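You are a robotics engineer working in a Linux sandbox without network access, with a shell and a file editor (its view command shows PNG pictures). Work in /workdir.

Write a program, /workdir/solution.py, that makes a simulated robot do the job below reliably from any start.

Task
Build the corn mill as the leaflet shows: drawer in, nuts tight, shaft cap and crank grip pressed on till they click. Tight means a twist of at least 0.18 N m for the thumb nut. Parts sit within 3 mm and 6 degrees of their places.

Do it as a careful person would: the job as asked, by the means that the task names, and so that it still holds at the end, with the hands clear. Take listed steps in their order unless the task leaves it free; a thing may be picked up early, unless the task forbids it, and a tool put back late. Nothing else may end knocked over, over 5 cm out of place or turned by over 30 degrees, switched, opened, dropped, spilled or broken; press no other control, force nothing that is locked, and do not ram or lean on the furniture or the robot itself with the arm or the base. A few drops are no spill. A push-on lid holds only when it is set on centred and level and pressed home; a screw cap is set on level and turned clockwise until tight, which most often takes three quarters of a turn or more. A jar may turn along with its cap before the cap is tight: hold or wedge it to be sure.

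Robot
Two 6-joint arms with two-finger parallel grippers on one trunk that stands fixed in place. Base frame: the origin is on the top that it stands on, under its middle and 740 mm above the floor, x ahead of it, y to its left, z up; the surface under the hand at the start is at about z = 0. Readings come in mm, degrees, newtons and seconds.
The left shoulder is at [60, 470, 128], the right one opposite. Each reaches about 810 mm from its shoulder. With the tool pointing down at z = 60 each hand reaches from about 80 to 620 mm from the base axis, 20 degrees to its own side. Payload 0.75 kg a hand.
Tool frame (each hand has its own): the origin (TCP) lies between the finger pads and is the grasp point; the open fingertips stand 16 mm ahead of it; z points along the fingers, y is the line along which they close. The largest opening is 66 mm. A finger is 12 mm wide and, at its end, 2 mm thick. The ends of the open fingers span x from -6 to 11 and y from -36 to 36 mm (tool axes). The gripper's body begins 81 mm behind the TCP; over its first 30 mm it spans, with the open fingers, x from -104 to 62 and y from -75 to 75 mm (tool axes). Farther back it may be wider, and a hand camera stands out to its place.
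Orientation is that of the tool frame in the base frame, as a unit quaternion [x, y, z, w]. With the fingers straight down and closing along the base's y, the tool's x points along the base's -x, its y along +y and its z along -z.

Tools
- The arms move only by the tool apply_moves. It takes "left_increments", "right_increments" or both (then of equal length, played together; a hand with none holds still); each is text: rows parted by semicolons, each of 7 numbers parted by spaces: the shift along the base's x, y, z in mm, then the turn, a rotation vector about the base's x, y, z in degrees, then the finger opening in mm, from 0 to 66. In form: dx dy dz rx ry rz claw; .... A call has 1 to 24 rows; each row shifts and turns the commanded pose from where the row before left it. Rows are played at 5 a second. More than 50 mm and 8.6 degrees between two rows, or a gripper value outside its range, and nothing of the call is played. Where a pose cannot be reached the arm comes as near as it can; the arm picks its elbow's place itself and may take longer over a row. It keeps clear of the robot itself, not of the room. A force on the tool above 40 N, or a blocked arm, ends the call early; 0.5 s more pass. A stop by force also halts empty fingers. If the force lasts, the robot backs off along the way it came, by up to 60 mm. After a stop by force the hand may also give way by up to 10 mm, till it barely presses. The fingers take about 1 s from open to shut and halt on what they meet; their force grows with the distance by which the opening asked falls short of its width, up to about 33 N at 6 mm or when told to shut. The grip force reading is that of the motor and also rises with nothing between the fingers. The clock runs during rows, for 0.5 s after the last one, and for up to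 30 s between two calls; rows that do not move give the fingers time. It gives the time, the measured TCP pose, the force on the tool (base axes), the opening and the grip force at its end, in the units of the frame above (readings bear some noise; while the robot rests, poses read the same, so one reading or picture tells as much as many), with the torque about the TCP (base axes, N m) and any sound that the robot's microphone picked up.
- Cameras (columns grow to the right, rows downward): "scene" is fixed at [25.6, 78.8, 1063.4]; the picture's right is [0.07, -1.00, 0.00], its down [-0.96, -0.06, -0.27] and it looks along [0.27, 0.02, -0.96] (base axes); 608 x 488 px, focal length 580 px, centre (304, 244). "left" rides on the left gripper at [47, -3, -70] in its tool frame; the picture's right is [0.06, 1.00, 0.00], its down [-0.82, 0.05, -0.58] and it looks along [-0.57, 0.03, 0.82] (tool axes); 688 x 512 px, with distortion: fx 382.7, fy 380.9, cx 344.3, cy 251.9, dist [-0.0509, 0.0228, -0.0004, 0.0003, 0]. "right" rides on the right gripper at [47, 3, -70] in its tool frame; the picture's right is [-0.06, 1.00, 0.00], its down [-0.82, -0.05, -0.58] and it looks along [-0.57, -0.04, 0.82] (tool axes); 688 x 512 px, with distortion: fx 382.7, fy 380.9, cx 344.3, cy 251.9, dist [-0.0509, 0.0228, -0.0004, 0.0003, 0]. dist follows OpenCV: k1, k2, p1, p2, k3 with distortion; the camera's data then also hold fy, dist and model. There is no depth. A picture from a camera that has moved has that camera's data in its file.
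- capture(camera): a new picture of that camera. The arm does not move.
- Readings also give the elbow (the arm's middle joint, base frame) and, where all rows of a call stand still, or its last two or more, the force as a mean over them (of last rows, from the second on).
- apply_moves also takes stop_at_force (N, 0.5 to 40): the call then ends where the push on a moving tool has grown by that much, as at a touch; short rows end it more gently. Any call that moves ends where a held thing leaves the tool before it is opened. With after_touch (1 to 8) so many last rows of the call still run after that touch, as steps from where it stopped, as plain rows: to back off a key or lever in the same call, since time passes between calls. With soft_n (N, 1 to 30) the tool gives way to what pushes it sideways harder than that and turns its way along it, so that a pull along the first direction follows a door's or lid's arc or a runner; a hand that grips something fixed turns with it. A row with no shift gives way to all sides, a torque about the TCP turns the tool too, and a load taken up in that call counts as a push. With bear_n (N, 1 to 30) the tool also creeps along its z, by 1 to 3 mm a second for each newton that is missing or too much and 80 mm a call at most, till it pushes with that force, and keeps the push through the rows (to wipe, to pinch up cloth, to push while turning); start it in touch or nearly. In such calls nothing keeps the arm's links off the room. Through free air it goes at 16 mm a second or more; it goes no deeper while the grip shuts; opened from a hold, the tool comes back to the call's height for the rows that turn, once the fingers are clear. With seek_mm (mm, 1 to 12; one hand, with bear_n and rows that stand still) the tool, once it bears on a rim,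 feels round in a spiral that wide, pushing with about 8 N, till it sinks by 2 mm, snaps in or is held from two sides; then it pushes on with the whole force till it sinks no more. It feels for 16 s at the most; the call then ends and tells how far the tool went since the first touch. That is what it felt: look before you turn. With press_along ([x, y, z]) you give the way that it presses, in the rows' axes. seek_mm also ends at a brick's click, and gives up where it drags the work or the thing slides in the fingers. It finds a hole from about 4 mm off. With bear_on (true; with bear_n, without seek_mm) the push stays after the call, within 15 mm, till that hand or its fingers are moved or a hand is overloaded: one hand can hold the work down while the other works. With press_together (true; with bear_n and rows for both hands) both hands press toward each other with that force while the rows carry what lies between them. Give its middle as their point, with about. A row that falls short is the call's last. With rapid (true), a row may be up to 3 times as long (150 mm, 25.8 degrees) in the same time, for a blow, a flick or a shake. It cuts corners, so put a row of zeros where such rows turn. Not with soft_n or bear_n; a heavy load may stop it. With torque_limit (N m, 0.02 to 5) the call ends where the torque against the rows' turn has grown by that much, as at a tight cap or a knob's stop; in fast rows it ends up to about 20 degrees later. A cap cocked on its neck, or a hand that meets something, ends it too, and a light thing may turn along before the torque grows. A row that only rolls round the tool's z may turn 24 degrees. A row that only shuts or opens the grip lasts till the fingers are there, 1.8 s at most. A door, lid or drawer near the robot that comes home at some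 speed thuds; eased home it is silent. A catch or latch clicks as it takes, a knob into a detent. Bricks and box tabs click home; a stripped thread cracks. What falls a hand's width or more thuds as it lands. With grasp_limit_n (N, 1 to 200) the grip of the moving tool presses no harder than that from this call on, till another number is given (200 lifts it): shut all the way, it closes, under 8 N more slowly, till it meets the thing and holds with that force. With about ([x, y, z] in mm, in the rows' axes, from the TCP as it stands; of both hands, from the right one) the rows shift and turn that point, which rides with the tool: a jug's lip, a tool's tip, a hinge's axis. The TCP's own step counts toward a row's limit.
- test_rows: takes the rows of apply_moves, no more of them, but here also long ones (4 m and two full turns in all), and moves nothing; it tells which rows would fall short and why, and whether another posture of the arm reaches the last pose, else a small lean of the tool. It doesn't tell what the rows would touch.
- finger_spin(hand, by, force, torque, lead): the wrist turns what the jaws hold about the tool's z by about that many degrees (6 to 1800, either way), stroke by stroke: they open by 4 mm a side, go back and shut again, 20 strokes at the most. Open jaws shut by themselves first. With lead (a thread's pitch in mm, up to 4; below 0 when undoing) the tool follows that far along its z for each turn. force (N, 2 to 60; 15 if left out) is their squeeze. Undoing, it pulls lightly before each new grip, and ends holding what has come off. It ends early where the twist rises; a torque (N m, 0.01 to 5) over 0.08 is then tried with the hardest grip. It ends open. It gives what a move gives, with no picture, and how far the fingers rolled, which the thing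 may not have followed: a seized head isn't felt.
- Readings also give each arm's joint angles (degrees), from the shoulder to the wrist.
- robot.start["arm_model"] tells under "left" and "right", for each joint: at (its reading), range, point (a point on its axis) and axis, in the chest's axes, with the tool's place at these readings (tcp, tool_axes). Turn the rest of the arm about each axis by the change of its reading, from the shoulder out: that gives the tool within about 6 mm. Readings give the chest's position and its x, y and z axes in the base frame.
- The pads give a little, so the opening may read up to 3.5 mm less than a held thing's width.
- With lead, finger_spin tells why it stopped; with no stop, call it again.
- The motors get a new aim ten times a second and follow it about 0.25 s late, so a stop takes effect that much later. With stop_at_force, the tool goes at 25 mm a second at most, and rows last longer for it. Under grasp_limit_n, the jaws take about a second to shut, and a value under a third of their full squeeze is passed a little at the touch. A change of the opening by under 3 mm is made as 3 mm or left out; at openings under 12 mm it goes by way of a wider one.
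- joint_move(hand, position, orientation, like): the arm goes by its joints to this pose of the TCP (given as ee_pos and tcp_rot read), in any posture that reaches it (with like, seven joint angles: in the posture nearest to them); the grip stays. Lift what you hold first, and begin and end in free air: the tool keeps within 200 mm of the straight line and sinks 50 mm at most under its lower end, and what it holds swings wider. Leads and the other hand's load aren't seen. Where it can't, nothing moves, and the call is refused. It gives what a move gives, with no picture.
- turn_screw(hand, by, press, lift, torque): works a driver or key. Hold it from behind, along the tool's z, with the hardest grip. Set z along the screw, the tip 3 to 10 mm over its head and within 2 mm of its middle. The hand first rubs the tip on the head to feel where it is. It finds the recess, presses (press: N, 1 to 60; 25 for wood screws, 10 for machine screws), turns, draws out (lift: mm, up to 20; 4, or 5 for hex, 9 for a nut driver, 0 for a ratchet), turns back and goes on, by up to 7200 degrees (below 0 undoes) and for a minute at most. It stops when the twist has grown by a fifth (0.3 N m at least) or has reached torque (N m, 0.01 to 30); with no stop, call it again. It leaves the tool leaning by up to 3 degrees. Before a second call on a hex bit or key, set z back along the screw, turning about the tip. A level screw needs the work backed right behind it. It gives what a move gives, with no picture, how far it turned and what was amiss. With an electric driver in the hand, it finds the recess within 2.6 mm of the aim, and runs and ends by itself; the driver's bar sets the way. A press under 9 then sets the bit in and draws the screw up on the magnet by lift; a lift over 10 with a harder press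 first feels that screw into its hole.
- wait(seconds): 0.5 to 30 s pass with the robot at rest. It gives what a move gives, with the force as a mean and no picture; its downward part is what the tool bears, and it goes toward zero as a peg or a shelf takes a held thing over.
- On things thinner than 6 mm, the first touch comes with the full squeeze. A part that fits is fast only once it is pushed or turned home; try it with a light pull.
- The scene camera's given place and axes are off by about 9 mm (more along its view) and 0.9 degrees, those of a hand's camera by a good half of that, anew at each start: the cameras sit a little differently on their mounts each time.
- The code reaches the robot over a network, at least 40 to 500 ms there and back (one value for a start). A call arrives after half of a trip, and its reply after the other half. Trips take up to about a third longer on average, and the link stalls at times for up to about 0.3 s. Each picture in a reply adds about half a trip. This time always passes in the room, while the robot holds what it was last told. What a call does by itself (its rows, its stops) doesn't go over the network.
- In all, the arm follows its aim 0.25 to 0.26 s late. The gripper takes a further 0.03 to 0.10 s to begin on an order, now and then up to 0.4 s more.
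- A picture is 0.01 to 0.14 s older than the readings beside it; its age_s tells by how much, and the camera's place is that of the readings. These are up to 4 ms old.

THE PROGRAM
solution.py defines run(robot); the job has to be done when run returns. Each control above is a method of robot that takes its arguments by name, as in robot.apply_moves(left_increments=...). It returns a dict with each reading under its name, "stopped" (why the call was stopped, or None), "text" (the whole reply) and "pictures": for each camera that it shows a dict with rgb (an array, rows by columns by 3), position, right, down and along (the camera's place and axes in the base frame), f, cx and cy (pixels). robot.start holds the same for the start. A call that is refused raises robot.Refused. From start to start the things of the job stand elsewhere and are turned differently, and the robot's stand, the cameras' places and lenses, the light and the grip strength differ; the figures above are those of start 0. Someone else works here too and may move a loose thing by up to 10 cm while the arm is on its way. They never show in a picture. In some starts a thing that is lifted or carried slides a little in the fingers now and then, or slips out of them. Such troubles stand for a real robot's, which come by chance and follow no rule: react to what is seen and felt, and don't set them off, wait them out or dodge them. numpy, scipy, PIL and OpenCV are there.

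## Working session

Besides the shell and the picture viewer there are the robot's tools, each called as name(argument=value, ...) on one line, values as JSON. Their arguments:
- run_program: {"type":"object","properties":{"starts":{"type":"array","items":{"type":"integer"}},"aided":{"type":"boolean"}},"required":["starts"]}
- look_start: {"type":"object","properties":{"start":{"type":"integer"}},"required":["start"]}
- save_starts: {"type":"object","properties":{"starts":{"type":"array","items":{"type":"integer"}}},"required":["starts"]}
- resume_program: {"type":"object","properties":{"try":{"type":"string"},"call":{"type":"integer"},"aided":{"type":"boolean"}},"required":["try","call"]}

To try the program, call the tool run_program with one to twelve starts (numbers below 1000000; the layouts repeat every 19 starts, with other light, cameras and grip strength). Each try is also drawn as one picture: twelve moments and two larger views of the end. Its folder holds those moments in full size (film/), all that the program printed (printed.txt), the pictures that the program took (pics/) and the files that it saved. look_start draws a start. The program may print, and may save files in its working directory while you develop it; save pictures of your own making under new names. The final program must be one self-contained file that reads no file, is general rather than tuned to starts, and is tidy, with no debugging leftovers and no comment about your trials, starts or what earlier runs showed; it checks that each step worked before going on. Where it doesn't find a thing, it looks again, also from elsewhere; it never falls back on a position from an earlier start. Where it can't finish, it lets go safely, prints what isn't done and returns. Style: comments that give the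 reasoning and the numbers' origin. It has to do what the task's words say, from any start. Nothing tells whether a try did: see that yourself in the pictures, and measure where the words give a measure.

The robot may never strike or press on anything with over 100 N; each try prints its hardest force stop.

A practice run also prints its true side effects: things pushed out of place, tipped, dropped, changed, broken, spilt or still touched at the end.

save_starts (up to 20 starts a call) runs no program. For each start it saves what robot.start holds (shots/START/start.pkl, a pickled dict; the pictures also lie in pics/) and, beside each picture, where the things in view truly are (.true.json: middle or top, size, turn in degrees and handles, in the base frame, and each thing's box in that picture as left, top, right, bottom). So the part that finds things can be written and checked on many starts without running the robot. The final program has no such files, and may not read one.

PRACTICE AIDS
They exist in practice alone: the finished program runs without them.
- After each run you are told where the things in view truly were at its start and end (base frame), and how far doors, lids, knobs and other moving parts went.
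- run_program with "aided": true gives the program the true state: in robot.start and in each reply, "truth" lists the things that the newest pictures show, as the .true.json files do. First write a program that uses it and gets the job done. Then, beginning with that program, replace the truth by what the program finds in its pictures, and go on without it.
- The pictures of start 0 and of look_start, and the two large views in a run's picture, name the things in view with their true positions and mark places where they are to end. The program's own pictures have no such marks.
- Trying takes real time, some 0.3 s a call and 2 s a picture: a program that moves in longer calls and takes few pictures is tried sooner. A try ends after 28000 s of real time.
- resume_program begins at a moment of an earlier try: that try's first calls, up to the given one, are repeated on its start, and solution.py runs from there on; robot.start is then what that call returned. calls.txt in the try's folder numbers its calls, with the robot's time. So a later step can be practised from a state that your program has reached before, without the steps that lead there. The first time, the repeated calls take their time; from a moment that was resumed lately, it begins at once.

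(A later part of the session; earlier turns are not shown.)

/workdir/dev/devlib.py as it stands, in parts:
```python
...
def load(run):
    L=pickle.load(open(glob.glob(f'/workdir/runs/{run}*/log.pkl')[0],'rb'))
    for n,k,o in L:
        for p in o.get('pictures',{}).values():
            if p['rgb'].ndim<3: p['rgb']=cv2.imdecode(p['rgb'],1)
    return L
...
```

```bash
cd /workdir; cat src/70_bench.py src/80_job.py
```

```text
# ---------------------------------------------------------------------- looking, taking and putting

def doubt_at(place, pivot, along, about):
    """The covariance of a pose that may be off along and about the axes of `pivot`."""
    M = lever(place[:3, 3] - pivot[:3, 3]) @ np.kron(np.eye(2), pivot[:3, :3])
    return M @ np.diag(np.r_[along, about] ** 2.0) @ M.T


def levelled(place, z=None):
    return upright(*place[:2, 3], place[2, 3] if z is None else z, yaw_of(place))


class Bench:
    """The two arms and all that stands between them."""

    def __init__(self, robot):
        self.left, self.right = Arm(robot, "left"), Arm(robot, "right")
        self.survey = Survey([self.left, self.right])
        self.mill, self.mark = Thing(MILL), None
        self.trays = [Thing(BURR_TRAY), Thing(DRAWER_TRAY)]
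        self.parts = []

    # What is in the way

    def blocks(self, *without):
        rows = [[(0, 0, 0, 0, 0, 52, 70), (-15, 0, 0, 0, 0, 40, 700)]]    # the camera's mast
        rows += [[(*arm.shoulder[:2], 0, 0, 0, 105, 40), (*arm.shoulder[:2], 0, 0, 0, 70, 170)] for arm in (self.left, self.right)]
        tray = self.trays[1].place
        if tray is not None:
            # The leaflet stands just behind the drawer's tray and leans back.
            back = heading(wrap(yaw_of(tray), 180))
            rows.append([(*(tray[:3, 3] + (212 + 0.25 * z) * back)[:2], bearing(back), 50, 230, 0, z + 60) for z in range(0, 300, 60)])
        held = (self.left.held, self.right.held)
        rows += [t.blocks() for t in [self.mill] + self.trays + self.parts if t.place is not None and t not in without + held]
        return np.vstack(rows)

    def floor(self, point):
        """The height of what a thing stands on there."""
        on_tray = any(room(np.array([[*point[:2], -50.0]]), t.blocks()) < -3 for t in self.trays if t.place is not None)
        return TRAY_FLOOR if on_tray else 0.0

    def clear(self, arm, tool, width, blocks, load=None):
        """How much room a hand at this pose would have; far below 0 if it is out of reach."""
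        q = arm.joints_for(tool)
        if q is None:
            return -999.0
        points = carry(tool, hand_skin(width))
        if load is not None:
            points = np.vstack([points, carry(tool, load)])
        near = blocks[np.hypot(*(blocks[:, :2] - tool[:2, 3]).T) < 190 + blocks[:, 3:6].sum(axis=1)]
        return min(room(points, near), arm_room(arm, q, blocks))

    def travel(self, arm, goal, claw=None, without=()):
        """Go up, over and down to a pose, as low as leaves a finger's width of room on the way."""
        start, blocks = arm.tool, self.blocks(*without)
        load = None if arm.held is None else carry(arm.hold, skin(arm.held.kind))
        width = max(arm.width, claw or 0)
        best = None
        for height in np.arange(min(start[2, 3], goal[2, 3]), 400, 15):
            ends = [self.raised(arm, T, height) for T in (start, goal)]
            if any(T is None for T in ends):
                continue
            a, b = (arm.joints_for(T, 601.0) + arm.errors[:6] for T in ends)
            count = 3 + int(max(np.linalg.norm(gap(*ends)[:3]) / 22, abs(a[5] - b[5]) / 15))
            space = 12.0
            for T in arm.between(a, b, np.linspace(0, 1, count)[1:-1]):
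                lowest = carry(T, (0, 0, 16) if load is None else load).reshape(-1, 3)[:, 2].min()
                space = min(space, lowest, self.clear(arm, T, width, blocks, load))
                if best and space < best[0]:
                    break
            if best is None or space > best[0]:
                best = (space, ends)
            if space >= 12:
                break
        if best is None or best[0] < 1:
            raise Trouble(f"the {arm.hand} hand has no free way to {np.round(goal[:3, 3])}")
        pace = 45 if arm.held is None else 32
        if np.abs(gap(best[1][0], start)).max() > 4:
            arm.go(best[1][0], pace)
        if np.abs(gap(best[1][1], goal)).max() > 4:
            arm.go(best[1][1], pace, claw=claw)
        arm.go(goal, pace, claw=claw)

    @staticmethod
    def raised(arm, tool, height):
        """That pose at no less than this height, drawn toward the shoulder as far as reach demands."""
        up = shifted(tool, max(0.0, height - tool[2, 3]) * UP)
        inward = unit((arm.shoulder - tool[:3, 3]) * (1, 1, 0))
        for back in range(0, 60, 10):
            if arm.joints_for(shifted(up, back * inward), 601.0 if up[2, 3] == tool[2, 3] else 594.0) is not None:
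                return shifted(up, back * inward)
        return None

    def park(self, arm):
        side = np.sign(arm.shoulder[1])
        self.travel(arm, pointing((270, 330 * side, 200), -35 * side))

    # Looking

    def screens(self, view, *without):
        """The shapes that may hide something in this picture."""
        for arm in (self.left, self.right):
            if arm.held is not None:
                arm.held.place = arm.tool @ arm.hold
        things = [t for t in [self.mill] + self.parts if t.place is not None and t not in without]
        return [t.seen_as() for t in things if np.linalg.norm((t.at - view.eye)[:2]) < 320 and (t.fitted or t is self.mill or t is view.arm.held)]

    def put_mill(self, place):
        for part in self.parts:
            if part.fitted:
                part.place = place @ inverse(self.mill.place) @ part.place
        self.mill.place = place

    def sight_mill(self, view, loose=False):
        """Measure the mill's body in a picture. That also teaches the arm its reading errors.
        Tell whether it was there."""
        guess, behind = self.mill.place, self.screens(view, self.mill)
        doubt = 4 * self.survey.unsure(view.arm, guess[:3, 3]) + np.diag([1.5, 1.5, 0.5, 0.2, 0.2, 1.0]) ** 2
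        found = Fit(guess) if loose else fit([view], BODY, guess, doubt, behind, (8, 5, 3, 2))
        if found.share < 0.6:
            found = lock_on(view, BODY, DECK_SHAPE, guess, doubt + np.diag([30, 30, 0, 0, 0, 10]) ** 2, 45, behind)
        note("mill", found.share, found.count, gap(found.place, guess), view=view, items=[(BODY, found.place, behind)])
        if found.share < 0.55 or found.count < 50:
            return False
        off = gap(found.place, guess)
        if self.mark is None or off @ np.linalg.solve(doubt, off) > 12:
            self.mark = Mark(levelled(found.place, 0.0))    # it stands somewhere new
        self.survey.add(view, self.mark, found)
        self.put_mill(self.mark.place)
        # The picture moves with the arm's corrected pose. For aiming, the mill is taken just as
        # this picture shows it, which leaves out the arm's play.
        view.mill = view.arm.tool @ inverse(view.tool) @ found.place
        view.tool, view.place = view.arm.tool, view.arm.tool @ view.arm.mount
        return True

    def sight(self, view, thing, reach=14.0):
        """Measure a loose thing that is about where it was seen last."""
        guess = thing.place
        behind = self.screens(view, thing)
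        yaws = (0,) if thing.kind.period < 20 else (-5, 0, 5)
        start = slide(view, thing.kind.shape, guess, reach, behind, yaws)[0]
        doubt = self.survey.unsure(view.arm, guess[:3, 3]) + np.diag([reach, reach, 0.5, 0.3, 0.3, 6.0]) ** 2
        found = fit([view], thing.kind.shape, guess, doubt, behind, (6, 4, 3, 2), start)
        note("sight " + thing.kind.name, found.share, found.count, gap(found.place, guess), view=view, items=[(thing.kind.shape, found.place, behind)])
        if found.share < 0.5 or found.count < 12:
            return False
        thing.place = pose(nudged(guess, np.r_[0, 0, 0, 0, 0, gap(found.place, guess)[5]])[:3, :3], found.place[:3, 3])
        return True

    def sight_held(self, view):
        """Measure how the held thing lies between the fingers."""
        arm = view.arm
        shape, guess = arm.held.kind.shape, view.tool @ arm.hold
        pads = view.tool @ pose(at=(3, 0, 10))
        found = fit([view], shape, guess, doubt_at(guess, pads, (2.0, 0.7, 1.2), (1.0, 2.0, 1.0)), reaches=(8, 5, 3, 2, 2))
        if found.share < 0.65:
            # It may have slid or swung in the grip.
            wide = doubt_at(guess, pads, (5.0, 1.0, 6.0), (2.0, 10.0, 3.0))
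            for angle in (0, -6, 6, -14, 14):
                swung = nudged(guess, np.r_[0, 0, 0, angle * pads[:3, 1]], pads[:3, 3])
                other = fit([view], shape, guess, wide, reaches=(8, 5, 3, 2, 2), start=slide(view, shape, swung, 10)[0])
                if other.share > found.share + 0.08:
                    found = other
        note("held " + arm.held.kind.name, found.share, found.count, arm.width, gap(inverse(view.tool) @ found.place, arm.hold), view=view, items=[(shape, found.place, ())])
        if found.share < 0.35:
            raise Trouble(f"the {arm.held.kind.name} is not seen between the fingers")
        arm.hold = inverse(view.tool) @ found.place

    # Taking and putting

    @staticmethod
    def opening(kind):
        return min(66.0, kind.width + 18)

    def awkwardness(self, arm, tool, rise, width, blocks):
        """What speaks against working at this pose and `rise` above it."""
        space = min(self.clear(arm, shifted(tool, z * UP), width, blocks) for z in (0, rise))
        if space < 1:
            return np.inf
        q = arm.joints_for(tool)
        stretch = np.linalg.norm(carry(tool, (0, 0, rise * tool[2, 2] - 200)) - arm.shoulder)
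        return 2 * max(0, 10 - space) + abs(q[5]) / 25 + abs(q[3]) / 6 + max(0, stretch - 560) / 3 + (180 - lean_of(tool)) / 3

    def choose(self, arm, thing, places, rise, extra=None):
        """The best way to hold a thing, given where it is and the places where it may go."""
        kind, blocks = thing.kind, self.blocks(thing, *self.trays)
        costs, best = {}, (np.inf, None, None)
        for hold in kind.holds:
            tool = thing.place @ hold
            if (180 - lean_of(tool)) / 1.5 > best[0]:
                continue
            first = self.awkwardness(arm, tool, self.hover(thing, tool), self.opening(kind), blocks)
            for place in places if first < best[0] else ():
                tool = place @ hold
                key = tuple(np.round(tool[:3].ravel(), 1))
                if key not in costs:
                    costs[key] = self.awkwardness(arm, tool, rise, kind.width + 8, blocks) + (extra(tool) if extra else 0)
                if first + costs[key] < best[0]:
                    best = (first + costs[key], hold, place)
        if best[1] is None:
            raise Trouble(f"the {arm.hand} hand finds no way to take the {kind.name}")
        return best[1:]

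    @staticmethod
    def hover(thing, tool):
        """How far above its hold a hand waits, with the fingertips just over the thing's top."""
        return thing.blocks()[:, 6].max() + 14 - carry(tool, (3.5, 0, 16))[2]

    def pick(self, arm, thing, hold):
        kind = thing.kind
        rise = self.hover(thing, thing.place @ hold)
        self.travel(arm, shifted(thing.place @ hold, rise * UP), self.opening(kind))
        if not self.sight(snap(arm), thing):
            thing.place = None
            raise Trouble(f"the {kind.name} is no longer where it was")
        goal = thing.place @ hold
        arm.settle(shifted(goal, (rise - 6) * UP), (0, 0, 16), 1.5, 3)
        arm.go(shifted(goal, 3 * UP), 12)
        arm.settle(goal, (0, 0, 16), 0.9, 4)
        width = arm.grip(0)
        if not kind.width - 4.5 < width < kind.width + 5 or width < 0.8:
            arm.grip(self.opening(kind))
            arm.go(shifted(goal, rise * UP), 20)
            thing.place = None
            raise Trouble(f"the fingers closed to {width:.1f} mm on the {kind.name}")
        # Closing centres the thing between the pads.
        arm.held, arm.hold = thing, inverse(arm.tool) @ thing.place
        arm.hold[1, 3] = inverse(hold)[1, 3]
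        arm.go(shifted(goal, 22 * UP), 15)

    def let_go(self, arm, rise, by=9.0):
        thing = arm.held
        thing.place = arm.tool @ arm.hold
        arm.relax()
        arm.grip(thing.kind.width + by)
        arm.held = None
        arm.go(shifted(arm.tool, rise * UP), 20)

    def put(self, arm, place):
        """Stand the held thing on the table."""
        thing = arm.held
        self.travel(arm, shifted(place, 14 * UP) @ inverse(arm.hold))
        self.sight_held(snap(arm))
        goal = place @ inverse(arm.hold)
        arm.go(shifted(goal, 5 * UP), 15)
        arm.lower(goal, 2.5, 3.0)
        self.let_go(arm, self.hover(thing, goal))
        thing.place = levelled(thing.place, place[2, 3])


# ---------------------------------------------------------------------------------------- the job

class Job(Bench):
    def __init__(self, robot):
        super().__init__(robot)
        self.parts = [Thing(kind) for kind in (DRAWER, SPRING, SHAFT, RING, HOPPER, PILLAR, PILLAR, BRIDGE,
                                               NUT, NUT, COLLAR, CRANK, GRIP, CAP)]

    def part(self, kind, fitted=False):
        return next(p for p in self.parts if p.kind is kind and p.fitted == fitted)

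    def view_of(self, arm, point, side=0.0, far=290.0):
        """A pose from which the hand's camera shows a point clear of the fingers."""
        out = bearing(point - arm.shoulder)
        for back in (0, 15, 30, 45):
            for lean in (0, 12, 24):
                tool = pointing(point + far * UP * 0.7 - (0.3 * far + back + 3.5 * lean) * heading(out + side), out + side, lean)
                if self.clear(arm, tool, arm.width, self.blocks()) > 15:
                    return tool
        return None

    def study_mill(self, arm, sides, loose=False):
        seen = 0
        for side in sides:
            tool = self.view_of(arm, self.mill.at + 60 * UP, side)
            if tool is not None:
                self.travel(arm, tool, 66)
                seen += self.sight_mill(snap(arm), loose and not seen)
        return seen

    # The body

    def stand_for_mill(self, with_lane):
        """Where the body should stand: near the left shoulder, so that the hand can work on it
        from straight above, and at first with a free lane in front of its opening."""
        arm, now = self.left, self.mill.place
        blocks = self.blocks(self.mill)
        foot = skin(MILL)
        foot = foot[foot[:, 2] == 0][::3]
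        lane = np.array([(x, y, 5) for x in (-60, -30, 0, 30, 60) for y in range(-215, -64, 25)])
        options = []
        for x in range(110, 440, 10):
            for y in range(-30, 330, 10):
                place = shifted(now, (x - now[0, 3], y - now[1, 3], 0))
                reach = arm.range_to(place[:3, 3])
                options.append((3 * max(0, reach - 365) + 3 * max(0, 300 - reach) + 0.5 * np.linalg.norm(gap(place, now)[:3]), place))
        options.append((3 * max(0, arm.range_to(now[:3, 3]) - 385), now))
        for _, place in sorted(options, key=lambda o: o[0]):
            if with_lane and (room(carry(place, lane), self.blocks(self.mill, self.part(DRAWER))) < (0 if place is now else 15)
                              or not 220 < arm.range_to(carry(place, (0, -200, 0))) < 545):
                continue
            way = [shifted(now, s * gap(place, now)[:3]) for s in np.linspace(0, 1, 12)]
            space = [room(carry(T, foot) - 50 * UP, blocks) for T in way]
            if place is now or (space[-1] > 22 and min(space) > min(space[0] - 1, 14)):
                return place
        raise Trouble("there is no free place for the mill")

    def slide_mill(self, goal):
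        """The body weighs some 2.5 kg, too much to lift, so it is drawn over the table by its pin,
        or by a rod where the pin is out of reach. The hand stands upright and closes along the
        pull: so the pads cannot slip off, and they keep the body from tipping."""
        arm, mill = self.left, self.mill
        way = (goal[:3, 3] - mill.at) * (1, 1, 0)
        options = []
        for x in (0, ROD, -ROD):
            for askew in range(-30, 31, 10):
                for side in (-90, 90):
                    for lean in (0, 8, 16):
                        tool = pinch(carry(mill.place, (x, 0, 90 + lean / 3)), bearing(way) + side + askew, lean)
                        tall = mill.blocks()[[k for k, at in ((4, ROD), (5, -ROD)) if at != x]]
                        if self.clear(arm, tool, 26, np.vstack([tall, self.blocks(mill)])) > 2.5:
                            options.append((abs(x) + abs(askew) + 3 * lean + abs(arm.joints_for(tool)[5]) / 10, x, tool))
        if not options:
            raise Trouble("the mill's body is out of reach")
        _, x, tool = min(options, key=lambda o: o[0])
        way = way * min(1.0, 90 / np.linalg.norm(way)) if x else way
        in_mill = inverse(mill.place) @ tool
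        self.travel(arm, self.raised(arm, tool, 215), 26)
        self.sight_mill(snap(arm))
        tool = mill.place @ in_mill
        for rise in (60, 35, 12):
            arm.go(self.raised(arm, tool, tool[2, 3] + rise), 20)
        arm.settle(tool, (0, 0, 16), 1.5, 3)
        if not 4 < arm.grip(0) < 13:
            arm.grip(26)
            arm.go(self.raised(arm, tool, 215), 20)
            raise Trouble("the fingers did not close on the mill's pin")
        lead, along = np.array([0, 0, 5.0]), unit(way)
        for _ in range(30):
            gone = arm.tool[:3, 3] - tool[:3, 3]
            left = (way - gone) @ along
            if left < 6 or arm.width < 3:
                break
            # The order runs ahead of the hand. It draws up by some 8 N, which eases the friction.
            aim = tool[:3, 3] + along * (gone @ along + min(left, 24))
            stopped = arm.move(pose(tool[:3, :3], aim + lead), 8, learn=False)
            miss = (aim - arm.tool[:3, 3]) * (1, 1, 0)
            lead = lead + np.clip(0.6 * miss, -8, 8) * (not stopped)
            lead[2] = np.clip(lead[2] + 0.4 * (arm.force[2] + 10), 0, 16)
            note("pull", stopped, left, lead, arm.force, arm.width)
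        moved = (arm.tool[:3, 3] - tool[:3, 3]) * (1, 1, 0)
        arm.go(pose(tool[:3, :3], tool[:3, 3] + moved), 10, learn=False)
        arm.relax()
        arm.grip(30)
        self.put_mill(shifted(mill.place, moved))
        self.mark = None
        arm.go(shifted(arm.tool, 50 * UP), 20)
        arm.go(self.raised(arm, arm.tool, 225), 30)
        if not self.study_mill(arm, (0,), True):
            raise Trouble("the mill is not seen after sliding it")

    def place_mill(self, with_lane):
        for _ in range(5):
            goal = self.stand_for_mill(with_lane)
            note("stand", goal[:2, 3], self.mill.at)
            if np.linalg.norm(gap(goal, self.mill.place)[:3]) < 12:
                return
            self.slide_mill(goal)

    # The drawer

    def fit_drawer(self):
        arm, drawer = self.left, self.part(DRAWER)

        def out(by, up=0.0):
            return self.mill.place @ pose(at=(0, -17 - by, 13.5 + up))

        hold, _ = self.choose(arm, drawer, [out(130, 2)], 40)
        self.pick(arm, drawer, hold)
        self.sight_held(snap(arm))
        self.travel(arm, out(132, 40) @ inverse(arm.hold))
        view = snap(arm)
        self.sight_mill(view)
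        self.sight_held(view)
        rear = carry(arm.hold, (0, 70, 0))
        arm.go(out(130, 2) @ inverse(arm.hold), 15)
        for by in (126, 120, 114, 106, 90, 70, 50, 34):
            goal = out(by, 2 if by > 100 else 1) @ inverse(arm.hold)
            if by > 119:
                arm.settle(goal, rear, 0.7, 5)
            else:
                arm.go(goal, 12)
            note("drawer", by, gap(arm.tool, goal), arm.force)
        self.let_go(arm, 50, 10)
        tool = pinch(carry(self.mill.place, (0, -150, 30)), yaw_of(self.mill.place) + 90)
        self.travel(arm, tool, 0)
        for y in (-125, -110, -100, -94, -90):
            goal = shifted(tool, self.mill.place[:3, 1] * (y + 150))
            arm.go(goal, 8, learn=False)
            note("push", y, gap(arm.tool, goal), arm.force)
        arm.go(shifted(tool, 20 * UP), 20)
        drawer.place, drawer.fitted = out(0), True

    # Parts from the right tray

    def hand_over(self, thing):
        """The right hand stands a part on the table where the left hand can take it."""
        arm, blocks = self.right, self.blocks(thing)
        spots = []
        for x in range(100, 340, 10):
            for y in range(-90, 100, 10):
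                at = np.array([x, y, 0.0])
                space = room(at[None] - 50 * UP, blocks)
                if space > 35:
                    spots.append((max(a.range_to(at) for a in (self.left, self.right)) + max(0, 200 - np.linalg.norm(at - self.mill.at))
                                  + max(0, 150 - np.linalg.norm(at)) + max(0, 60 - space), at))
        at = min(spots, key=lambda s: s[0])[1]
        places = [upright(*at, yaw) for yaw in range(0, 360, 15)]
        places = [T for T in places if room(carry(T, skin(thing.kind)), blocks) > 15]
        self.park(self.left)
        hold, place = self.choose(arm, thing, places, 35)
        self.pick(arm, thing, hold)
        self.put(arm, place)
        self.park(arm)

    # Parts that go on from above

    def stack(self, kind, seat, gates, facing=None):
        arm, thing = self.left, self.part(kind)
        if arm.range_to(thing.at) > 560:
            self.hand_over(thing)
        places = [self.mill.place @ seat @ upright(0, 0, 0, yaw) for yaw in np.arange(0, 360, kind.period)]
        inward = self.mill.at - places[0][:3, 3]

        def outward(tool):
            return abs(wrap(bearing(-tool[:3, 0]) - bearing(inward))) / 8 if np.hypot(*inward[:2]) > 20 else 0

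        thing.fitted = False
        hold, place = self.choose(arm, thing, places, gates[0] + 10, outward)
        seat = inverse(self.mill.place) @ place
        self.pick(arm, thing, hold)
        self.travel(arm, shifted(self.mill.place @ seat, (gates[0] + 10) * UP) @ inverse(arm.hold))
        for gate in gates:
            view = snap(arm)
            self.sight_mill(view)
            self.sight_held(view)
            goal = getattr(view, "mill", self.mill.place) @ seat @ inverse(arm.hold)
            foot = arm.hold[:3, 3]
            arm.settle(shifted(goal, (gate + 3) * UP), foot, 0.6, 7)
            note("over", gap(arm.tool, shifted(goal, (gate + 3) * UP)))
            left = arm.lower(shifted(goal, max(gate - 3, 0) * UP), 2.5)
            note("gate", gate, left, gap(arm.tool, goal), arm.force)
        if arm.tool[2, 3] - goal[2, 3] > 14:
            arm.go(shifted(goal, 8 * UP), 10)
        left = arm.lower(goal, 3)
        note("seat", left, gap(arm.tool, goal), arm.force)
        view = snap(arm)
        self.sight_held(view)
        note("seated at", gap(inverse(self.mill.place) @ view.tool @ arm.hold, seat))
        self.let_go(arm, 25)
        thing.place, thing.fitted = self.mill.place @ seat, True
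        snap(arm)
```

```bash
cd /workdir; cat dev/devlib.py dev/steps.py dev/fake.py /tmp/blind.py dev/lib.py dev/parts.py; ls runs runs/* | head -80; ls pics
```

```text
import sys,glob,pickle,json,time,os,io,traceback
sys.path.insert(0,'/workdir/dev')
NOTES=[]; CTX={}
def fmt(x):
    if isinstance(x,np.ndarray): return '['+' '.join(f'{v:.1f}' for v in x.ravel())+']'
    if isinstance(x,(float,np.floating)): return f'{x:.2f}'
    return str(x)[:110]
def note(*a,view=None,items=None):
    rb=CTX.get('robot'); n=(len(rb.L)-1+rb.base) if rb else 0
    line=f'{n} '+' '.join(fmt(x) for x in a)
    if view is not None and rb:
        os.makedirs('dbg',exist_ok=True); k=len(NOTES); NOTES.append(1)
        cv2.imwrite(f'dbg/{n:04d}_{k:03d}_{str(a[0]).replace(" ","_")}.jpg',draw(view,[(i[0],i[1],(0,255,0),i[2]) for i in items],2,gam=.75)[:,:,::-1],[1,88])
    if rb:
        with open('notes.txt','a') as f: f.write(line+'\n')
    else: print(line)
for f in sorted(glob.glob(os.environ.get('SRC','/workdir/src')+'/[1-8]*.py')):
    exec(compile(open(f).read(),f,'exec'))
from mont import mont
np.set_printoptions(precision=2,suppress=True,linewidth=200)
class Log:
    def __init__(s,robot,base=0):
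        s.r=robot; s.L=[('start',{},robot.start)]; s.start=robot.start; s.Refused=robot.Refused; s.base=base; CTX['robot']=s
    def __getattr__(s,n):
        def f(**k):
            o=getattr(s.r,n)(**k); s.L.append((n,k,o)); return o
        return f
    def save(s):
        for n,k,o in s.L:
            for p in o.get('pictures',{}).values(): p['rgb']=cv2.imencode('.png',np.asarray(p['rgb']))[1]
        pickle.dump(s.L,open('log.pkl','wb'))
def load(run):
    L=pickle.load(open(glob.glob(f'/workdir/runs/{run}*/log.pkl')[0],'rb'))
    for n,k,o in L:
        for p in o.get('pictures',{}).values():
            if p['rgb'].ndim<3: p['rgb']=cv2.imdecode(p['rgb'],1)
    return L
KINDS={k.name:k for k in list(globals().values()) if isinstance(k,Kind)}
class P(pickle.Pickler):
    def persistent_id(s,o): return o.name if isinstance(o,Kind) else 'robot' if isinstance(o,Log) else None
def keep(job,name):
    rb=CTX['robot']; n=len(rb.L)-1+rb.base
    with open(f'state_{n}.pkl','wb') as f: P(f).dump(job)
    note('== STATE',name,n,'t',job.left.reply['time_s'])
def restore(path,robot):
    class U(pickle.Unpickler):
        def persistent_load(s,i): return robot if i=='robot' else KINDS[i]
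    return U(open(path,'rb')).load()
NAMES={'mill body':'mill body','drawer':'meal drawer','spring':'burr spring','pillar':'brass pillar','bridge':'mill bridge','collar':'shaft collar','burr tray':'mill burr tray','drawer tray':'mill drawer tray'}
FIX={'mill body':pose(at=(0,-3,0)),'crank':upright(0,39,0,-90),'bridge':upright(0,0,0,90),'burr tray':upright(0,0,0,90),'drawer tray':upright(0,0,0,90)}
def truth_of(things,name):
    return [upright(t['centre'][0],t['centre'][1],t['foot_top_z'][0],t['yaw'])@FIX.get(name,np.eye(4)) for t in things if t['name']==NAMES.get(name,name)]
def layout_truth(start):
    B=truth_of(start['truth'],'mill body')[0]
    for s in range(19):
        T=max((json.load(open(f))['things'] for f in glob.glob(f'/workdir/shots/{s}/pics/*.true.json')),key=len)
        if np.abs(gap(truth_of(T,'mill body')[0],B)).max()<3: return T
def fill_from_truth(job,start):
    T=layout_truth(start); used={}
    for t in [job.mill,job.trays[0]]+job.parts:
        k=used[t.kind.name]=used.get(t.kind.name,-1)+1; t.place=truth_of(T,t.kind.name)[k]
    job.trays[1].place=levelled(job.part(BRIDGE).place@pose(at=(-50,70,0)),0)
def tell(job,robot,names=None):
    o=robot.capture(camera='scene'); T=o.get('truth',[]); B=truth_of(T,'mill body')
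    for t in T:
        if B and t['name']!='mill body' and np.hypot(*(np.array(t['centre'])-B[0][:3,3])[:2])<110 and (not names or NAMES.get(names,names)==t['name']):
            note('TRUE',t['name'],carry(inverse(B[0]),t['centre']),t['foot_top_z'],'yaw',wrap(t['yaw']-yaw_of(B[0])),'tilt',t['tilt'])
def draw(view,items,scale=2,crop=None,gam=0.7,pad=25):
    im=(255*(view.rgb/255)**gam).astype('uint8')
    im=cv2.resize(im,None,fx=scale,fy=scale,interpolation=cv2.INTER_CUBIC); allp=[]
    for it in items:
        sh,pl=it[:2]; col=it[2] if len(it)>2 else (0,255,0)
        p,r,w=view.outline(sh,pl,it[3] if len(it)>3 else (),4.0)
        px=view.project(carry(pl,p)); allp.append(px)
        for q in (px+.5)*scale-.5: cv2.circle(im,tuple(np.rint(q*16).astype(int)),12,col,-1,cv2.LINE_AA,4)
    if crop=='auto':
        a=np.vstack(allp)
        if len(a)==0: return im
        lo=np.maximum(a.min(0)-pad,0).astype(int); hi=(a.max(0)+pad).astype(int); crop=(lo[0],lo[1],hi[0],hi[1])
    if crop: im=im[int(crop[1]*scale):int(crop[3]*scale),int(crop[0]*scale):int(crop[2]*scale)]
    return np.ascontiguousarray(im)
def tiles(ims,out,size=440,cols=4):
    o=[]
    for im in ims:
        s=size/max(im.shape[:2]); o.append(cv2.resize(im,None,fx=s,fy=s,interpolation=cv2.INTER_AREA if s<1 else cv2.INTER_CUBIC))
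    mont(o,out,cols=cols,rot=False)
from devlib import *
def steps(job):
    def start():
        job.park(job.right); job.study_mill(job.left,(0,45,-45),True); job.place_mill(True)
    def mill2():
        job.place_mill(False); job.park(job.left); job.study_mill(job.right,(0,35,-35),True); job.park(job.right)
    P=lambda x,z,yaw=0: upright(x,0,z,yaw)
    return [('mill',start),('drawer',job.fit_drawer),('mill2',mill2),
      ('spring',lambda:job.stack(SPRING,P(0,73),[31])),
      ('burr shaft',lambda:job.stack(SHAFT,P(0,87),[17])),
      ('ring burr',lambda:job.stack(RING,P(0,86),[127,30])),
      ('hopper',lambda:job.stack(HOPPER,P(0,83.5),[130,33])),
      ('pillar',lambda:job.stack(PILLAR,P(ROD,DECK),[108.5])),
      ('pillar',lambda:job.stack(PILLAR,P(-ROD,DECK),[108.5])),
      ('bridge',lambda:job.stack(BRIDGE,P(0,153.5),[59.5,30.5])),
      ('thumb nut',lambda:job.stack(NUT,P(ROD,180),[4])),
      ('thumb nut',lambda:job.stack(NUT,P(-ROD,180),[4])),
      ('collar',lambda:job.stack(COLLAR,P(0,165.5),[47.5])),
      ('crank',lambda:job.stack(CRANK,P(0,187.5,-30),[25.5])),
      ('crank grip',lambda:job.stack(GRIP,P(0,196,-30)@pose(at=(79.5,0,0)),[15.5])),
      ('shaft cap',lambda:job.stack(CAP,P(0,203.5),[9.5]))]
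"""kinematic stand-in for the robot: catches coding errors and checks the planners, no vision"""
import sys; sys.path.insert(0,'/workdir/dev')
import devlib; from devlib import *
class Fake:
    Refused=RuntimeError
    def __init__(s,n):
        s.start=pickle.load(open(f'/workdir/shots/{n}/start.pkl','rb')); s.o=dict(s.start); s.t=0; s.calls=0; s.pics=0
        s.start['truth']=max((json.load(open(f))['things'] for f in glob.glob(f'/workdir/shots/{n}/pics/*.true.json')),key=len)
        s.ch={h:Chain(s.start,h) for h in('left','right')}; s.q={h:np.array(s.start[h+'_joint angles'])[JOINTS] for h in s.ch}; s.want=lambda h:7.6
    def apply_moves(s,**k):
        for h in s.ch:
            if h+'_increments' not in k: continue
            T=s.ch[h].forward(s.q[h])[0]
            for r in k[h+'_increments'].split(';'):
                r=np.array(r.split(),float); assert np.linalg.norm(r[:3])<=50 and np.linalg.norm(r[3:6])<=8.6,r
                T=nudged(T,r[:6]); q=s.ch[h].solve(T,s.q[h]); assert q is not None,('unreachable row',h,T[:3,3])
                assert np.all(q>s.ch[h].range[:,0]) and np.all(q<s.ch[h].range[:,1]),('range',q); s.q[h]=q; s.t+=.2
            s.o=dict(s.o); s.o[h+'_ee_pos']=T[:3,3].copy(); s.o[h+'_tcp_rot']=Rotation.from_matrix(T[:3,:3]).as_quat(); s.o[h+'_joint angles']=np.insert(s.q[h],2,0)
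            s.o[h+'_grip_width']=r[6] if r[6]>0 else s.want(h); s.t+=.8; s.calls+=1; s.o['time_s']=s.t
        return s.o
def blind(n):
    rb=Fake(n); job=Job(rb); fill_from_truth(job,rb.start)
    class V: pass
    def snap(arm):
        v=V(); v.arm=arm; v.tool=arm.tool; v.mill=job.mill.place; rb.pics+=1; return v
    devlib.snap=snap; job.sight_mill=lambda *a:True; job.sight_held=lambda *a:None
    def sight(v,t,*a): rb.want=lambda h:t.kind.width; return True
    job.sight=sight
    sl=job.slide_mill
    def slide(g): rb.want=lambda h:7.6; sl(g)
    job.slide_mill=slide
    for a in (job.left,job.right): a.band=a.band*0
    return rb,job
import sys; sys.path.insert(0,'/workdir/dev')
from fake import *; from steps import steps
devlib.note=lambda *a,**k: (a[0]=='stand') and print(fmt(a[1]),end=' ')
for n in map(int,sys.argv[1:]):
    rb,job=blind(n); t=time.time(); print(n,end=' ')
    try:
        for name,f in steps(job): f()
    except Exception as e: print(name,repr(e)[:150],traceback.format_exc().splitlines()[-4][-60:] if not isinstance(e,Trouble) else '',end=' ')
    print('t',round(rb.t),'calls',rb.calls,'pics',rb.pics,'cpu',round(time.time()-t))
import sys,glob,pickle,json
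sys.path.insert(0,'/workdir/dev')
for f in ('10_geom','20_solids','30_view'):
    exec(compile(open(f'/workdir/src/{f}.py').read(),f'/workdir/src/{f}.py','exec'))
from kin import Kin,readpose
from mont import mont
np.set_printoptions(precision=2,suppress=True,linewidth=200)
def draw(view,items,scale=2,crop=None,gam=0.7,pad=25):
    im=(255*(view.rgb/255)**gam).astype('uint8')
    im=cv2.resize(im,None,fx=scale,fy=scale,interpolation=cv2.INTER_CUBIC); allp=[]
    for it in items:
        sh,pl=it[:2]; col=it[2] if len(it)>2 else (0,255,0)
        p,r,w=view.outline(sh,pl,it[3] if len(it)>3 else (),4.0)
        px=view.project(carry(pl,p)); allp.append(px)
        for q in (px+.5)*scale-.5: cv2.circle(im,tuple(np.rint(q*16).astype(int)),12,col,-1,cv2.LINE_AA,4)
    if crop=='auto':
        a=np.vstack(allp)
        if len(a)==0: return im
        lo=np.maximum(a.min(0)-pad,0).astype(int); hi=(a.max(0)+pad).astype(int); crop=(lo[0],lo[1],hi[0],hi[1])
    if crop: im=im[int(crop[1]*scale):int(crop[3]*scale),int(crop[0]*scale):int(crop[2]*scale)]
    return np.ascontiguousarray(im)
def tiles(ims,out,size=440,cols=4):
    o=[]
    for im in ims:
        s=size/max(im.shape[:2]); o.append(cv2.resize(im,None,fx=s,fy=s,interpolation=cv2.INTER_AREA if s<1 else cv2.INTER_CUBIC))
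    mont(o,out,cols=cols,rot=False)
def shots(path):
    L=pickle.load(open(path,'rb')); last=None; out=[]
    for n,k,o in L:
        if 'left_ee_pos' in o: last=o
        for c,p in o.get('pictures',{}).items(): out.append((c,p,last))
    return L,out
def calib(make,par,sig,obs,reaches=(6,4,3,2,2,2),verbose=True):
    """obs: list of dict(views=[(view,arg)],guess,doubt,place,behind). make(par,arg)->Shape. sig: prior sigma of free params"""
    names=list(sig); p0=dict(par); par=dict(par)
    for reach in reaches:
        H=np.diag([sig[n]**-2. for n in names]); g=np.array([(par[n]-p0[n])/sig[n]**2 for n in names]); keep=[]; allm=[]
        cache={}
        def sh(k,arg):
            if (k,arg) not in cache:
                q=dict(par)
                if k is not None: q[k]+=1e-3
                cache[k,arg]=make(q,arg)
            return cache[k,arg]
        for o in obs:
            pl=o.setdefault('place',o['guess']); A=[];B=[];M=[];W=[]
            for view,arg in o['views']:
                eye=carry(inverse(pl),view.eye); step=4*np.linalg.norm(eye)/view.focal[0]; s=sh(None,arg)
                P,T,w=s.edges(eye,step); px=view.project(carry(pl,P))
                k=(w>0)&view.shows(px)&~s.blocks(P,unit(eye-P))
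                for b in o.get('behind',()): k&=~b.blocks(carry(pl,P),unit(view.eye-carry(pl,P)))
                if k.sum()<4: continue
                px,n,size=view.trace(carry(pl,P[k]),T[k]@pl[:3,:3].T); off,con=view.edges_near(px,n,reach)
                f=lambda pl,P:((view.project(carry(pl,P))-px)*n).sum(1)
                a=np.column_stack([f(nudged(pl,.02*e),P[k])/.02 for e in np.eye(6)]); b=[]
                for nm in names:
                    P2=sh(nm,arg).edges(eye,step)[0]
                    d=f(pl,P2[k])/1e-3 if len(P2)==len(P) else 0*off
                    b.append(np.where(np.abs(d)<100,d,0))
                A.append(a);B.append(np.column_stack(b));M.append(-off)
                W.append(w[k]*np.minimum(size/np.median(size),1)*np.clip((con-.02)/.06,0,1)/(1+(off/(.3*reach))**2)**2/1.5**2)
            if not A: keep.append(None); continue
            A,B,M,W=np.vstack(A),np.vstack(B),np.concatenate(M),np.concatenate(W)
            pr=np.diag(np.asarray(o['doubt'],float)**-2)
            Haa=A.T@(A*W[:,None])+pr; Hab=A.T@(B*W[:,None]); ga=A.T@(W*M)+pr@gap(pl,o['guess'])
            X=np.linalg.solve(Haa,np.c_[Hab,ga]); H=H+B.T@(B*W[:,None])-Hab.T@X[:,:-1]; g=g+B.T@(W*M)-Hab.T@X[:,-1]; keep.append(X)
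            o['share']=np.mean(np.abs(M)<1); allm.append(M)
        d=-np.linalg.solve(H,g)
        for n,x in zip(names,d): par[n]+=x
        for o,X in zip(obs,keep):
            if X is not None: o['place']=nudged(o['place'],-X[:,-1]-X[:,:-1]@d)
        m=np.concatenate(allm)
    if verbose:
        sd=np.sqrt(np.diag(np.linalg.inv(H)))
        print('med',np.median(np.abs(m)).round(3),'in',np.mean(np.abs(m)<1).round(2),' '.join(f'{n}={par[n]:.2f}({s:.2f})' for n,s in zip(names,sd)))
    return par
def mount_of(ss,h):
    C=np.mean([inverse(readpose(o,h))@View(p).place for p,o in ss],axis=0); u,_,v=np.linalg.svd(C[:3,:3]); C[:3,:3]=u@v
    vs=[View(p,C) for p,o in ss if o[h+'_grip_width']>65][:4]; s=fingers(66)
    c=[slide(vs[0],s,pose(at=C[:3,2]*d),12,blur=2) for d in range(-18,19,4)]
    f=fit(vs,s,np.eye(4),[6,6,6,.3,.3,.3],start=max(c,key=lambda x:x[1])[0])
    return inverse(f.place)@C
def views(run):
    L,S=shots(f'/workdir/runs/{run}/log.pkl'); out=[]; M={}
    for h in ('left','right'): M[h]=mount_of([(p,o) for c,p,o in S if c==h],h)
    for c,p,o in S:
        if c=='scene': continue
        T=readpose(o,c); v=View(p,T@M[c]); hide_fingers(v,T,o[c+'_grip_width']); v.hand=c; v.o=o; v.tool=T; v.mount=M[c]; out.append(v)
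    tr={}
    for t in L[0][2].get('truth',[]): tr.setdefault(t['name'],[]).append(upright(t['centre'][0],t['centre'][1],t['foot_top_z'][0],t['yaw']))
    return L,out,tr
import sys; sys.path.insert(0,'/workdir/dev')
from lib import *
def tube(r,b,h,foot=0): return Lathe([(b,0,-1),(r,0),(r,h,.5),(b,h,.7),(b,0,-1)])
def stadium(y0,y1,r):
    a=np.radians(np.arange(0,181,30)); return [(-r,y1)]+[(-r*np.cos(t),y0-r*np.sin(t)) for t in a]+[(r,y1)]
M={
'burr spring':(lambda p,_:Shape([Lathe([(p['b'],0,-1),(p['r']-1,0),(p['r'],1),(p['r'],13),(p['r']-1,14),(p['b'],p['h'],.7),(p['b'],0,-1)])]),dict(r=8,b=5.3,h=13),['r','b']),
'burr shaft':(lambda p,_:Shape([Lathe([(0,0),(p['r0'],0),(p['r1'],p['z1'],.5),(p['r'],p['z1'],-1),(p['r'],p['z2']),(p['rh'],p['z2'],-1),(p['rh'],p['z3']),(p['rt'],p['z3'],-1),(p['rt'],124.5),(p['rt']-1,126),(0,126)])]),dict(r0=15,r1=8.5,z1=28,r=4.5,z2=101,rh=3.9,z3=115,rt=3),['r0','r1','z1','r','z2','rh','z3','rt']),
'ring burr':(lambda p,_:Shape([tube(p['r'],p['b'],40)]),dict(r=24,b=17),['r','b']),
'hopper':(lambda p,_:Shape([Lathe([(p['b'],0,-1),(p['r'],0),(p['r'],p['z1'],-1),(p['r2'],p['z2']),(p['r2'],64,.3),(p['b2'],64,.5),(p['b'],p['z3'],.5),(p['b'],0,-1)])]),dict(r=27.5,b=24.5,z1=32,r2=43,z2=62,b2=40.5,z3=34),['r','b','z1','r2','b2','z3']),
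'brass pillar':(lambda p,_:Shape([tube(p['r'],p['b'],78)]),dict(r=8,b=5),['r','b']),
'mill bridge':(lambda p,_:Shape([box(-12,12,-72,72,0,12,crease=.3,foot=.6)]+[Line(circle(0,s*p['y'],12,p['b'] if s else p['c'])) for s in(-1,0,1)]),dict(y=58,b=4.7,c=5.2),['y','b','c']),
'shaft collar':(lambda p,_:Shape([tube(p['r'],p['b'],22)]),dict(r=17,b=5.2),['r','b']),
'crank':(lambda p,_:Shape([Lathe([(0,0),(p['r'],0),(p['r'],p['h'],.4),(0,p['h'])]),Line(circle(0,0,p['h'],p['x'],6,30)),Prism(stadium(-p['e'],-5,p['w']),0,p['t'],crease=0,bevel=.8,foot=.6),Lathe([(p['pr'],p['t']),(p['pr'],23),(p['pr']-.7,24),(0,24)],pose(at=(0,-p['l'],0)))]),dict(r=10.5,h=15,x=4.3,e=81,w=6.5,t=8,pr=3.5,l=80),['r','h','x','e','w','t','pr','l']),
'thumb nut':(lambda p,_:Shape([tube(p['r'],p['b'],16)]),dict(r=12.6,b=4),['r','b']),
'crank grip':(lambda p,_:Shape([Lathe([(0,0),(p['s'],0),(p['s'],p['z1'],-1),(p['r'],p['z2']),(p['r'],p['z3'],.3),(p['t'],37),(0,37)])]),dict(s=10,z1=18,r=15,z2=22,z3=32,t=9),['s','z2','r','z3']),
'shaft cap':(lambda p,_:Shape([Lathe([(0,0),(p['r'],0),(p['r'],p['z']),(p['t'],17),(0,17)])]),dict(r=9,z=13,t=5),['r','z']),
'meal drawer':(lambda p,_:Shape([box(-p['x'],p['x'],-p['f'],p['b'],0,49,bevel=1.2,crease=.2,foot=.6),Line([(-p['x']+p['t'],-p['f']+p['tf'],49),(p['x']-p['t'],-p['f']+p['tf'],49),(p['x']-p['t'],p['b']-p['t'],49),(-p['x']+p['t'],p['b']-p['t'],49),(-p['x']+p['t'],-p['f']+p['tf'],49)],weight=.5),
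   Lathe([(p['ks'],0),(p['ks'],p['k1'],-1),(p['kr'],p['k2']),(p['kr'],p['k3'],.3),(p['kr']-3,p['k4']),(0,p['k4'])],pose(turn([90,0,0]),(0,-p['f'],p['kz'])))]),dict(x=51,f=48,b=70.5,t=4,tf=4,ks=4.5,k1=9,kr=11,k2=11,k3=19,k4=22,kz=25),['f','t','tf','ks','kr','k2','k3','k4','kz']),
}
if __name__=='__main__':
  data=[views(r)[1:] for r in ('005_start3','006_start2','006_start18')]; ims=[]
  for name,(mk,par,free) in M.items():
    obs=[]; sh=mk(par,None)
    for V,tr in data:
        for v in V:
            for B in tr[name]:
                if name=='crank': B=B@pose(turn([0,0,0]),(0,39,0))
                d=np.linalg.norm(B[:3,3]-v.eye); c=v.project(B[:3,3]+(0,0,10))
                if d>270 or not v.shows(c,30): continue
                pl,sc=slide(v,sh,B,25,blur=1.5,yaws=(-3,0,3) if name in('crank','mill bridge','meal drawer') else (0,))
                f=fit([v],sh,B,[15,15,4,3,3,4],start=pl,reaches=(6,5,4,3,2))
                if f.share>.55 and f.count>15: obs.append(dict(views=[(v,None)],guess=B,place=f.place,doubt=[15,15,3,2.5,2.5,4],d=d))
    print(name,len(obs),end=' ')
    par=calib(mk,par,{k:1.5 for k in free},obs,(4,3,2,2,2)); obs.sort(key=lambda o:o['d'])
    ims+=[draw(o['views'][0][0],[(mk(par,None),o['place'])],4,'auto',.8,8) for o in obs[:2]]
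  tiles(ims,'/tmp/a.png',300,6)
runs:
002_start13
003_start0
004_start3
005_start3
006_start18
006_start2
006_start5
007_start2
008_start2
009_start18
009_start2
010_start2
011_start14
011_start4

runs/002_start13:
pics

runs/003_start0:
calls.txt
film
film.png
pics
printed.txt
solution.py

runs/004_start3:
calls.txt
film
film.png
log.pkl
pics
printed.txt
solution.py

runs/005_start3:
calls.txt
film
film.png
log.pkl
pics
printed.txt
solution.py

runs/006_start18:
calls.txt
film
film.png
log.pkl
pics
printed.txt
solution.py

runs/006_start2:
calls.txt
film
film.png
log.pkl
pics
printed.txt
solution.py

runs/006_start5:
calls.txt
film
film.png
log.pkl
pics
printed.txt
solution.py

runs/007_start2:
film
film.png
log.pkl
pics
printed.txt
solution.py
```

View /workdir/start0/pics/000_scene.png

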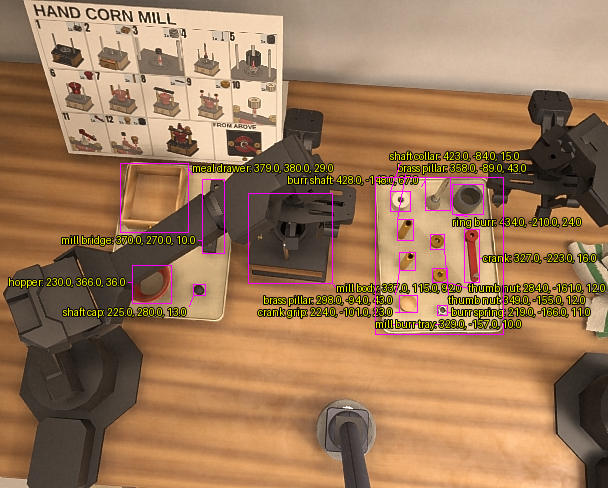

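```bash
cd /workdir; python3 - <<'E'
import json,glob
for f in glob.glob('shots/2/pics/*scene*.true.json'):
    d=json.load(open(f))
    print(d.keys())
    for t in d['things']: print(t)
E
cat dev/mont.py; cat runs/011_start4/printed.txt | tail -30
```

```text
dict_keys(['time_s', 'things'])
{'name': 'mill body', 'centre': [351.0, 132.0, 92.0], 'size': [156.0, 140.0, 184.0], 'yaw': -78.0, 'tilt': 0, 'foot_top_z': [0.0, 184.0], 'box': [191, 181, 328, 336]}
{'name': 'meal drawer', 'centre': [427.0, 425.0, 29.0], 'size': [102.0, 141.0, 49.0], 'yaw': -91.0, 'tilt': 0, 'foot_top_z': [4.0, 53.0], 'box': [128, 195, 216, 252]}
{'name': 'burr spring', 'centre': [260.0, -130.0, 11.0], 'size': [16.0, 16.0, 14.0], 'yaw': -90.0, 'tilt': 0, 'foot_top_z': [4.0, 18.0], 'box': [371, 388, 385, 404]}
{'name': 'burr shaft', 'centre': [470.0, -130.0, 67.0], 'size': [31.0, 31.0, 126.0], 'yaw': -90.0, 'tilt': 0, 'foot_top_z': [4.0, 130.0], 'box': [448, 244, 472, 333]}
{'name': 'ring burr', 'centre': [470.0, -192.0, 24.0], 'size': [48.0, 48.0, 40.0], 'yaw': -90.0, 'tilt': 0, 'foot_top_z': [4.0, 44.0], 'box': [484, 308, 525, 352]}
{'name': 'hopper', 'centre': [252.0, 459.0, 36.0], 'size': [87.0, 85.0, 64.0], 'yaw': 158.0, 'tilt': 0, 'foot_top_z': [4.0, 68.0], 'box': [40, 219, 97, 272]}
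{'name': 'brass pillar', 'centre': [345.0, -65.0, 43.0], 'size': [16.0, 16.0, 78.0], 'yaw': -90.0, 'tilt': 0, 'foot_top_z': [4.0, 82.0], 'box': [365, 295, 380, 353]}
{'name': 'brass pillar', 'centre': [405.0, -65.0, 43.0], 'size': [16.0, 16.0, 78.0], 'yaw': -90.0, 'tilt': 0, 'foot_top_z': [4.0, 82.0], 'box': [389, 278, 404, 334]}
{'name': 'mill bridge', 'centre': [415.0, 315.0, 10.0], 'size': [24.0, 144.0, 12.0], 'yaw': -91.0, 'tilt': 0, 'foot_top_z': [4.0, 16.0], 'box': [169, 234, 236, 271]}
{'name': 'shaft collar', 'centre': [470.0, -65.0, 15.0], 'size': [34.0, 34.0, 22.0], 'yaw': -90.0, 'tilt': 0, 'foot_top_z': [4.0, 26.0], 'box': [407, 294, 431, 318]}
{'name': 'crank', 'centre': [363.0, -196.0, 16.0], 'size': [21.0, 99.0, 24.0], 'yaw': -90.0, 'tilt': 0, 'foot_top_z': [4.0, 28.0], 'box': [447, 351, 494, 402]}
{'name': 'thumb nut', 'centre': [325.0, -130.0, 12.0], 'size': [26.0, 25.0, 16.0], 'yaw': -90.0, 'tilt': 0, 'foot_top_z': [4.0, 20.0], 'box': [396, 359, 418, 379]}
{'name': 'thumb nut', 'centre': [390.0, -130.0, 12.0], 'size': [26.0, 25.0, 16.0], 'yaw': -90.0, 'tilt': 0, 'foot_top_z': [4.0, 20.0], 'box': [422, 337, 443, 356]}
{'name': 'crank grip', 'centre': [270.0, -65.0, 23.0], 'size': [30.0, 30.0, 37.0], 'yaw': -90.0, 'tilt': 0, 'foot_top_z': [4.0, 41.0], 'box': [326, 347, 351, 382]}
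{'name': 'shaft cap', 'centre': [271.0, 328.0, 13.0], 'size': [18.0, 18.0, 17.0], 'yaw': -91.0, 'tilt': 0, 'foot_top_z': [4.0, 21.0], 'box': [127, 272, 140, 286]}
{'name': 'mill burr tray', 'centre': [370.0, -130.0, 10.0], 'size': [220.0, 300.0, 20.0], 'yaw': -90.0, 'tilt': 0, 'foot_top_z': [0.0, 20.0], 'box': [288, 289, 548, 459]}
import sys,glob
from PIL import Image, ImageDraw
def mont(fs,out,cols=3,rot=True,scale=1.0,crop=None):
    ims=[]
    for f in fs:
        im=Image.open(f).convert('RGB') if isinstance(f,str) else Image.fromarray(f)
        if crop: im=im.crop(crop)
        if rot: im=im.rotate(180)
        im=im.resize((int(im.width*scale),int(im.height*scale)),Image.LANCZOS)
        if isinstance(f,str): ImageDraw.Draw(im).text((3,3),f.split('/')[-1],fill=(0,255,0))
        ims.append(im)
    w=max(i.width for i in ims);h=max(i.height for i in ims)
    W=Image.new('RGB',(w*min(cols,len(ims)),h*((len(ims)+cols-1)//cols)))
    for j,im in enumerate(ims): W.paste(im,((j%cols)*w,(j//cols)*h))
    W.save(out)
None None None None None None at [-0.  0. -1.  0.  0.  0.] F [ 1.3 -2.3  1.6] w 24.0 ([433.0, -9.0, 92.0], 102.0, 0)
grip [-3.  1. -1.  0.  0.  0.] F [-7.8  8.4  0.8] w 10.0 ([433.0, -9.0, 92.0], 102.0, 0)
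stopped in row 5 (left hand): the force on the tool passed its limit at 40 N (the readings are from after the stop); the commanded pose is now the measured one pull [ 7.  1. -4. -0. -0.  1.] F [-8.7 10.5 -1.6] w 10.0 ([434.0, -5.0, 92.0], 105.0, 0)
stopped in row 7 (left hand): the force on the tool passed its limit at 40 N (the readings are from after the stop); the commanded pose is now the measured one pull [16.  4. -4. -0. -0.  2.] F [ 2.2 -2.1 -1.2] w 10.3 ([433.0, 1.0, 92.0], 108.0, 0)
stopped in row 8 (left hand): the force on the tool passed its limit at 40 N (the readings are from after the stop); the commanded pose is now the measured one pull [23. 12. -4.  0. -1.  3.] F [-9.1 13.5 -3.8] w 10.3 ([431.0, 12.0, 92.0], 113.0, 0)
None pull [26. 12.  2.  0. -1.  3.] F [ 24.5 -22.1  -6.8] w 9.5 ([411.0, 21.0, 97.0], 118.0, 5)
None pull [21.  5.  6. -0. -1.  2.] F [ 23.5 -22.8  -4.5] w 8.9 ([383.0, 24.0, 100.0], 115.0, 8)
None pull [20.  5.  7. -0. -2.  2.] F [ 20.6 -22.1  -5.9] w 8.9 ([360.0, 33.0, 101.0], 114.0, 10)
None pull [15.  1.  8. -0. -1.  2.] F [ 18.2 -21.   -6.9] w 8.6 ([331.0, 39.0, 101.0], 109.0, 11)
None pull [17.  1.  9. -1. -1.  2.] F [ 17.7 -20.9  -6.2] w 8.4 ([311.0, 49.0, 102.0], 108.0, 13)
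None pull [19.  2. 10. -0. -2.  2.] F [ 17.  -18.4  -6. ] w 8.4 ([289.0, 59.0, 102.0], 108.0, 13)
None pull [18.  1. 10. -0. -2.  2.] F [ 14.1 -16.   -6. ] w 8.4 ([266.0, 67.0, 102.0], 108.0, 13)
None pull [18.  0. 10. -1. -2.  2.] F [ 13.6 -16.8  -7.4] w 8.4 ([242.0, 76.0, 102.0], 108.0, 13)
None pull [16. -2. 11. -1. -2.  2.] F [ 13.7 -17.6  -7.9] w 8.4 ([217.0, 84.0, 102.0], 107.0, 13)
None pull [14. -2. 11. -1. -2.  2.] F [ 11.6 -17.1  -7.8] w 8.4 ([192.0, 93.0, 102.0], 107.0, 13)
```

```bash
cd /workdir; cp /tmp/blind.py dev/blind.py; sed -i 's/job.stack(SPRING,P(0,73),\[31\])/job.stack(SPRING,P(0,85),[19])/' dev/steps.py; time python3 dev/blind.py 2 4
```

```text
2 [250.0 160.0] [250.0 160.0] [250.0 160.0] t 967 calls 575 pics 85 cpu 24
4 [140.0 60.0] [140.0 60.0] [140.0 60.0] [140.0 60.0] t 953 calls 566 pics 87 cpu 22
real	0m46.026s
user	0m46.142s
sys	0m0.052s
```

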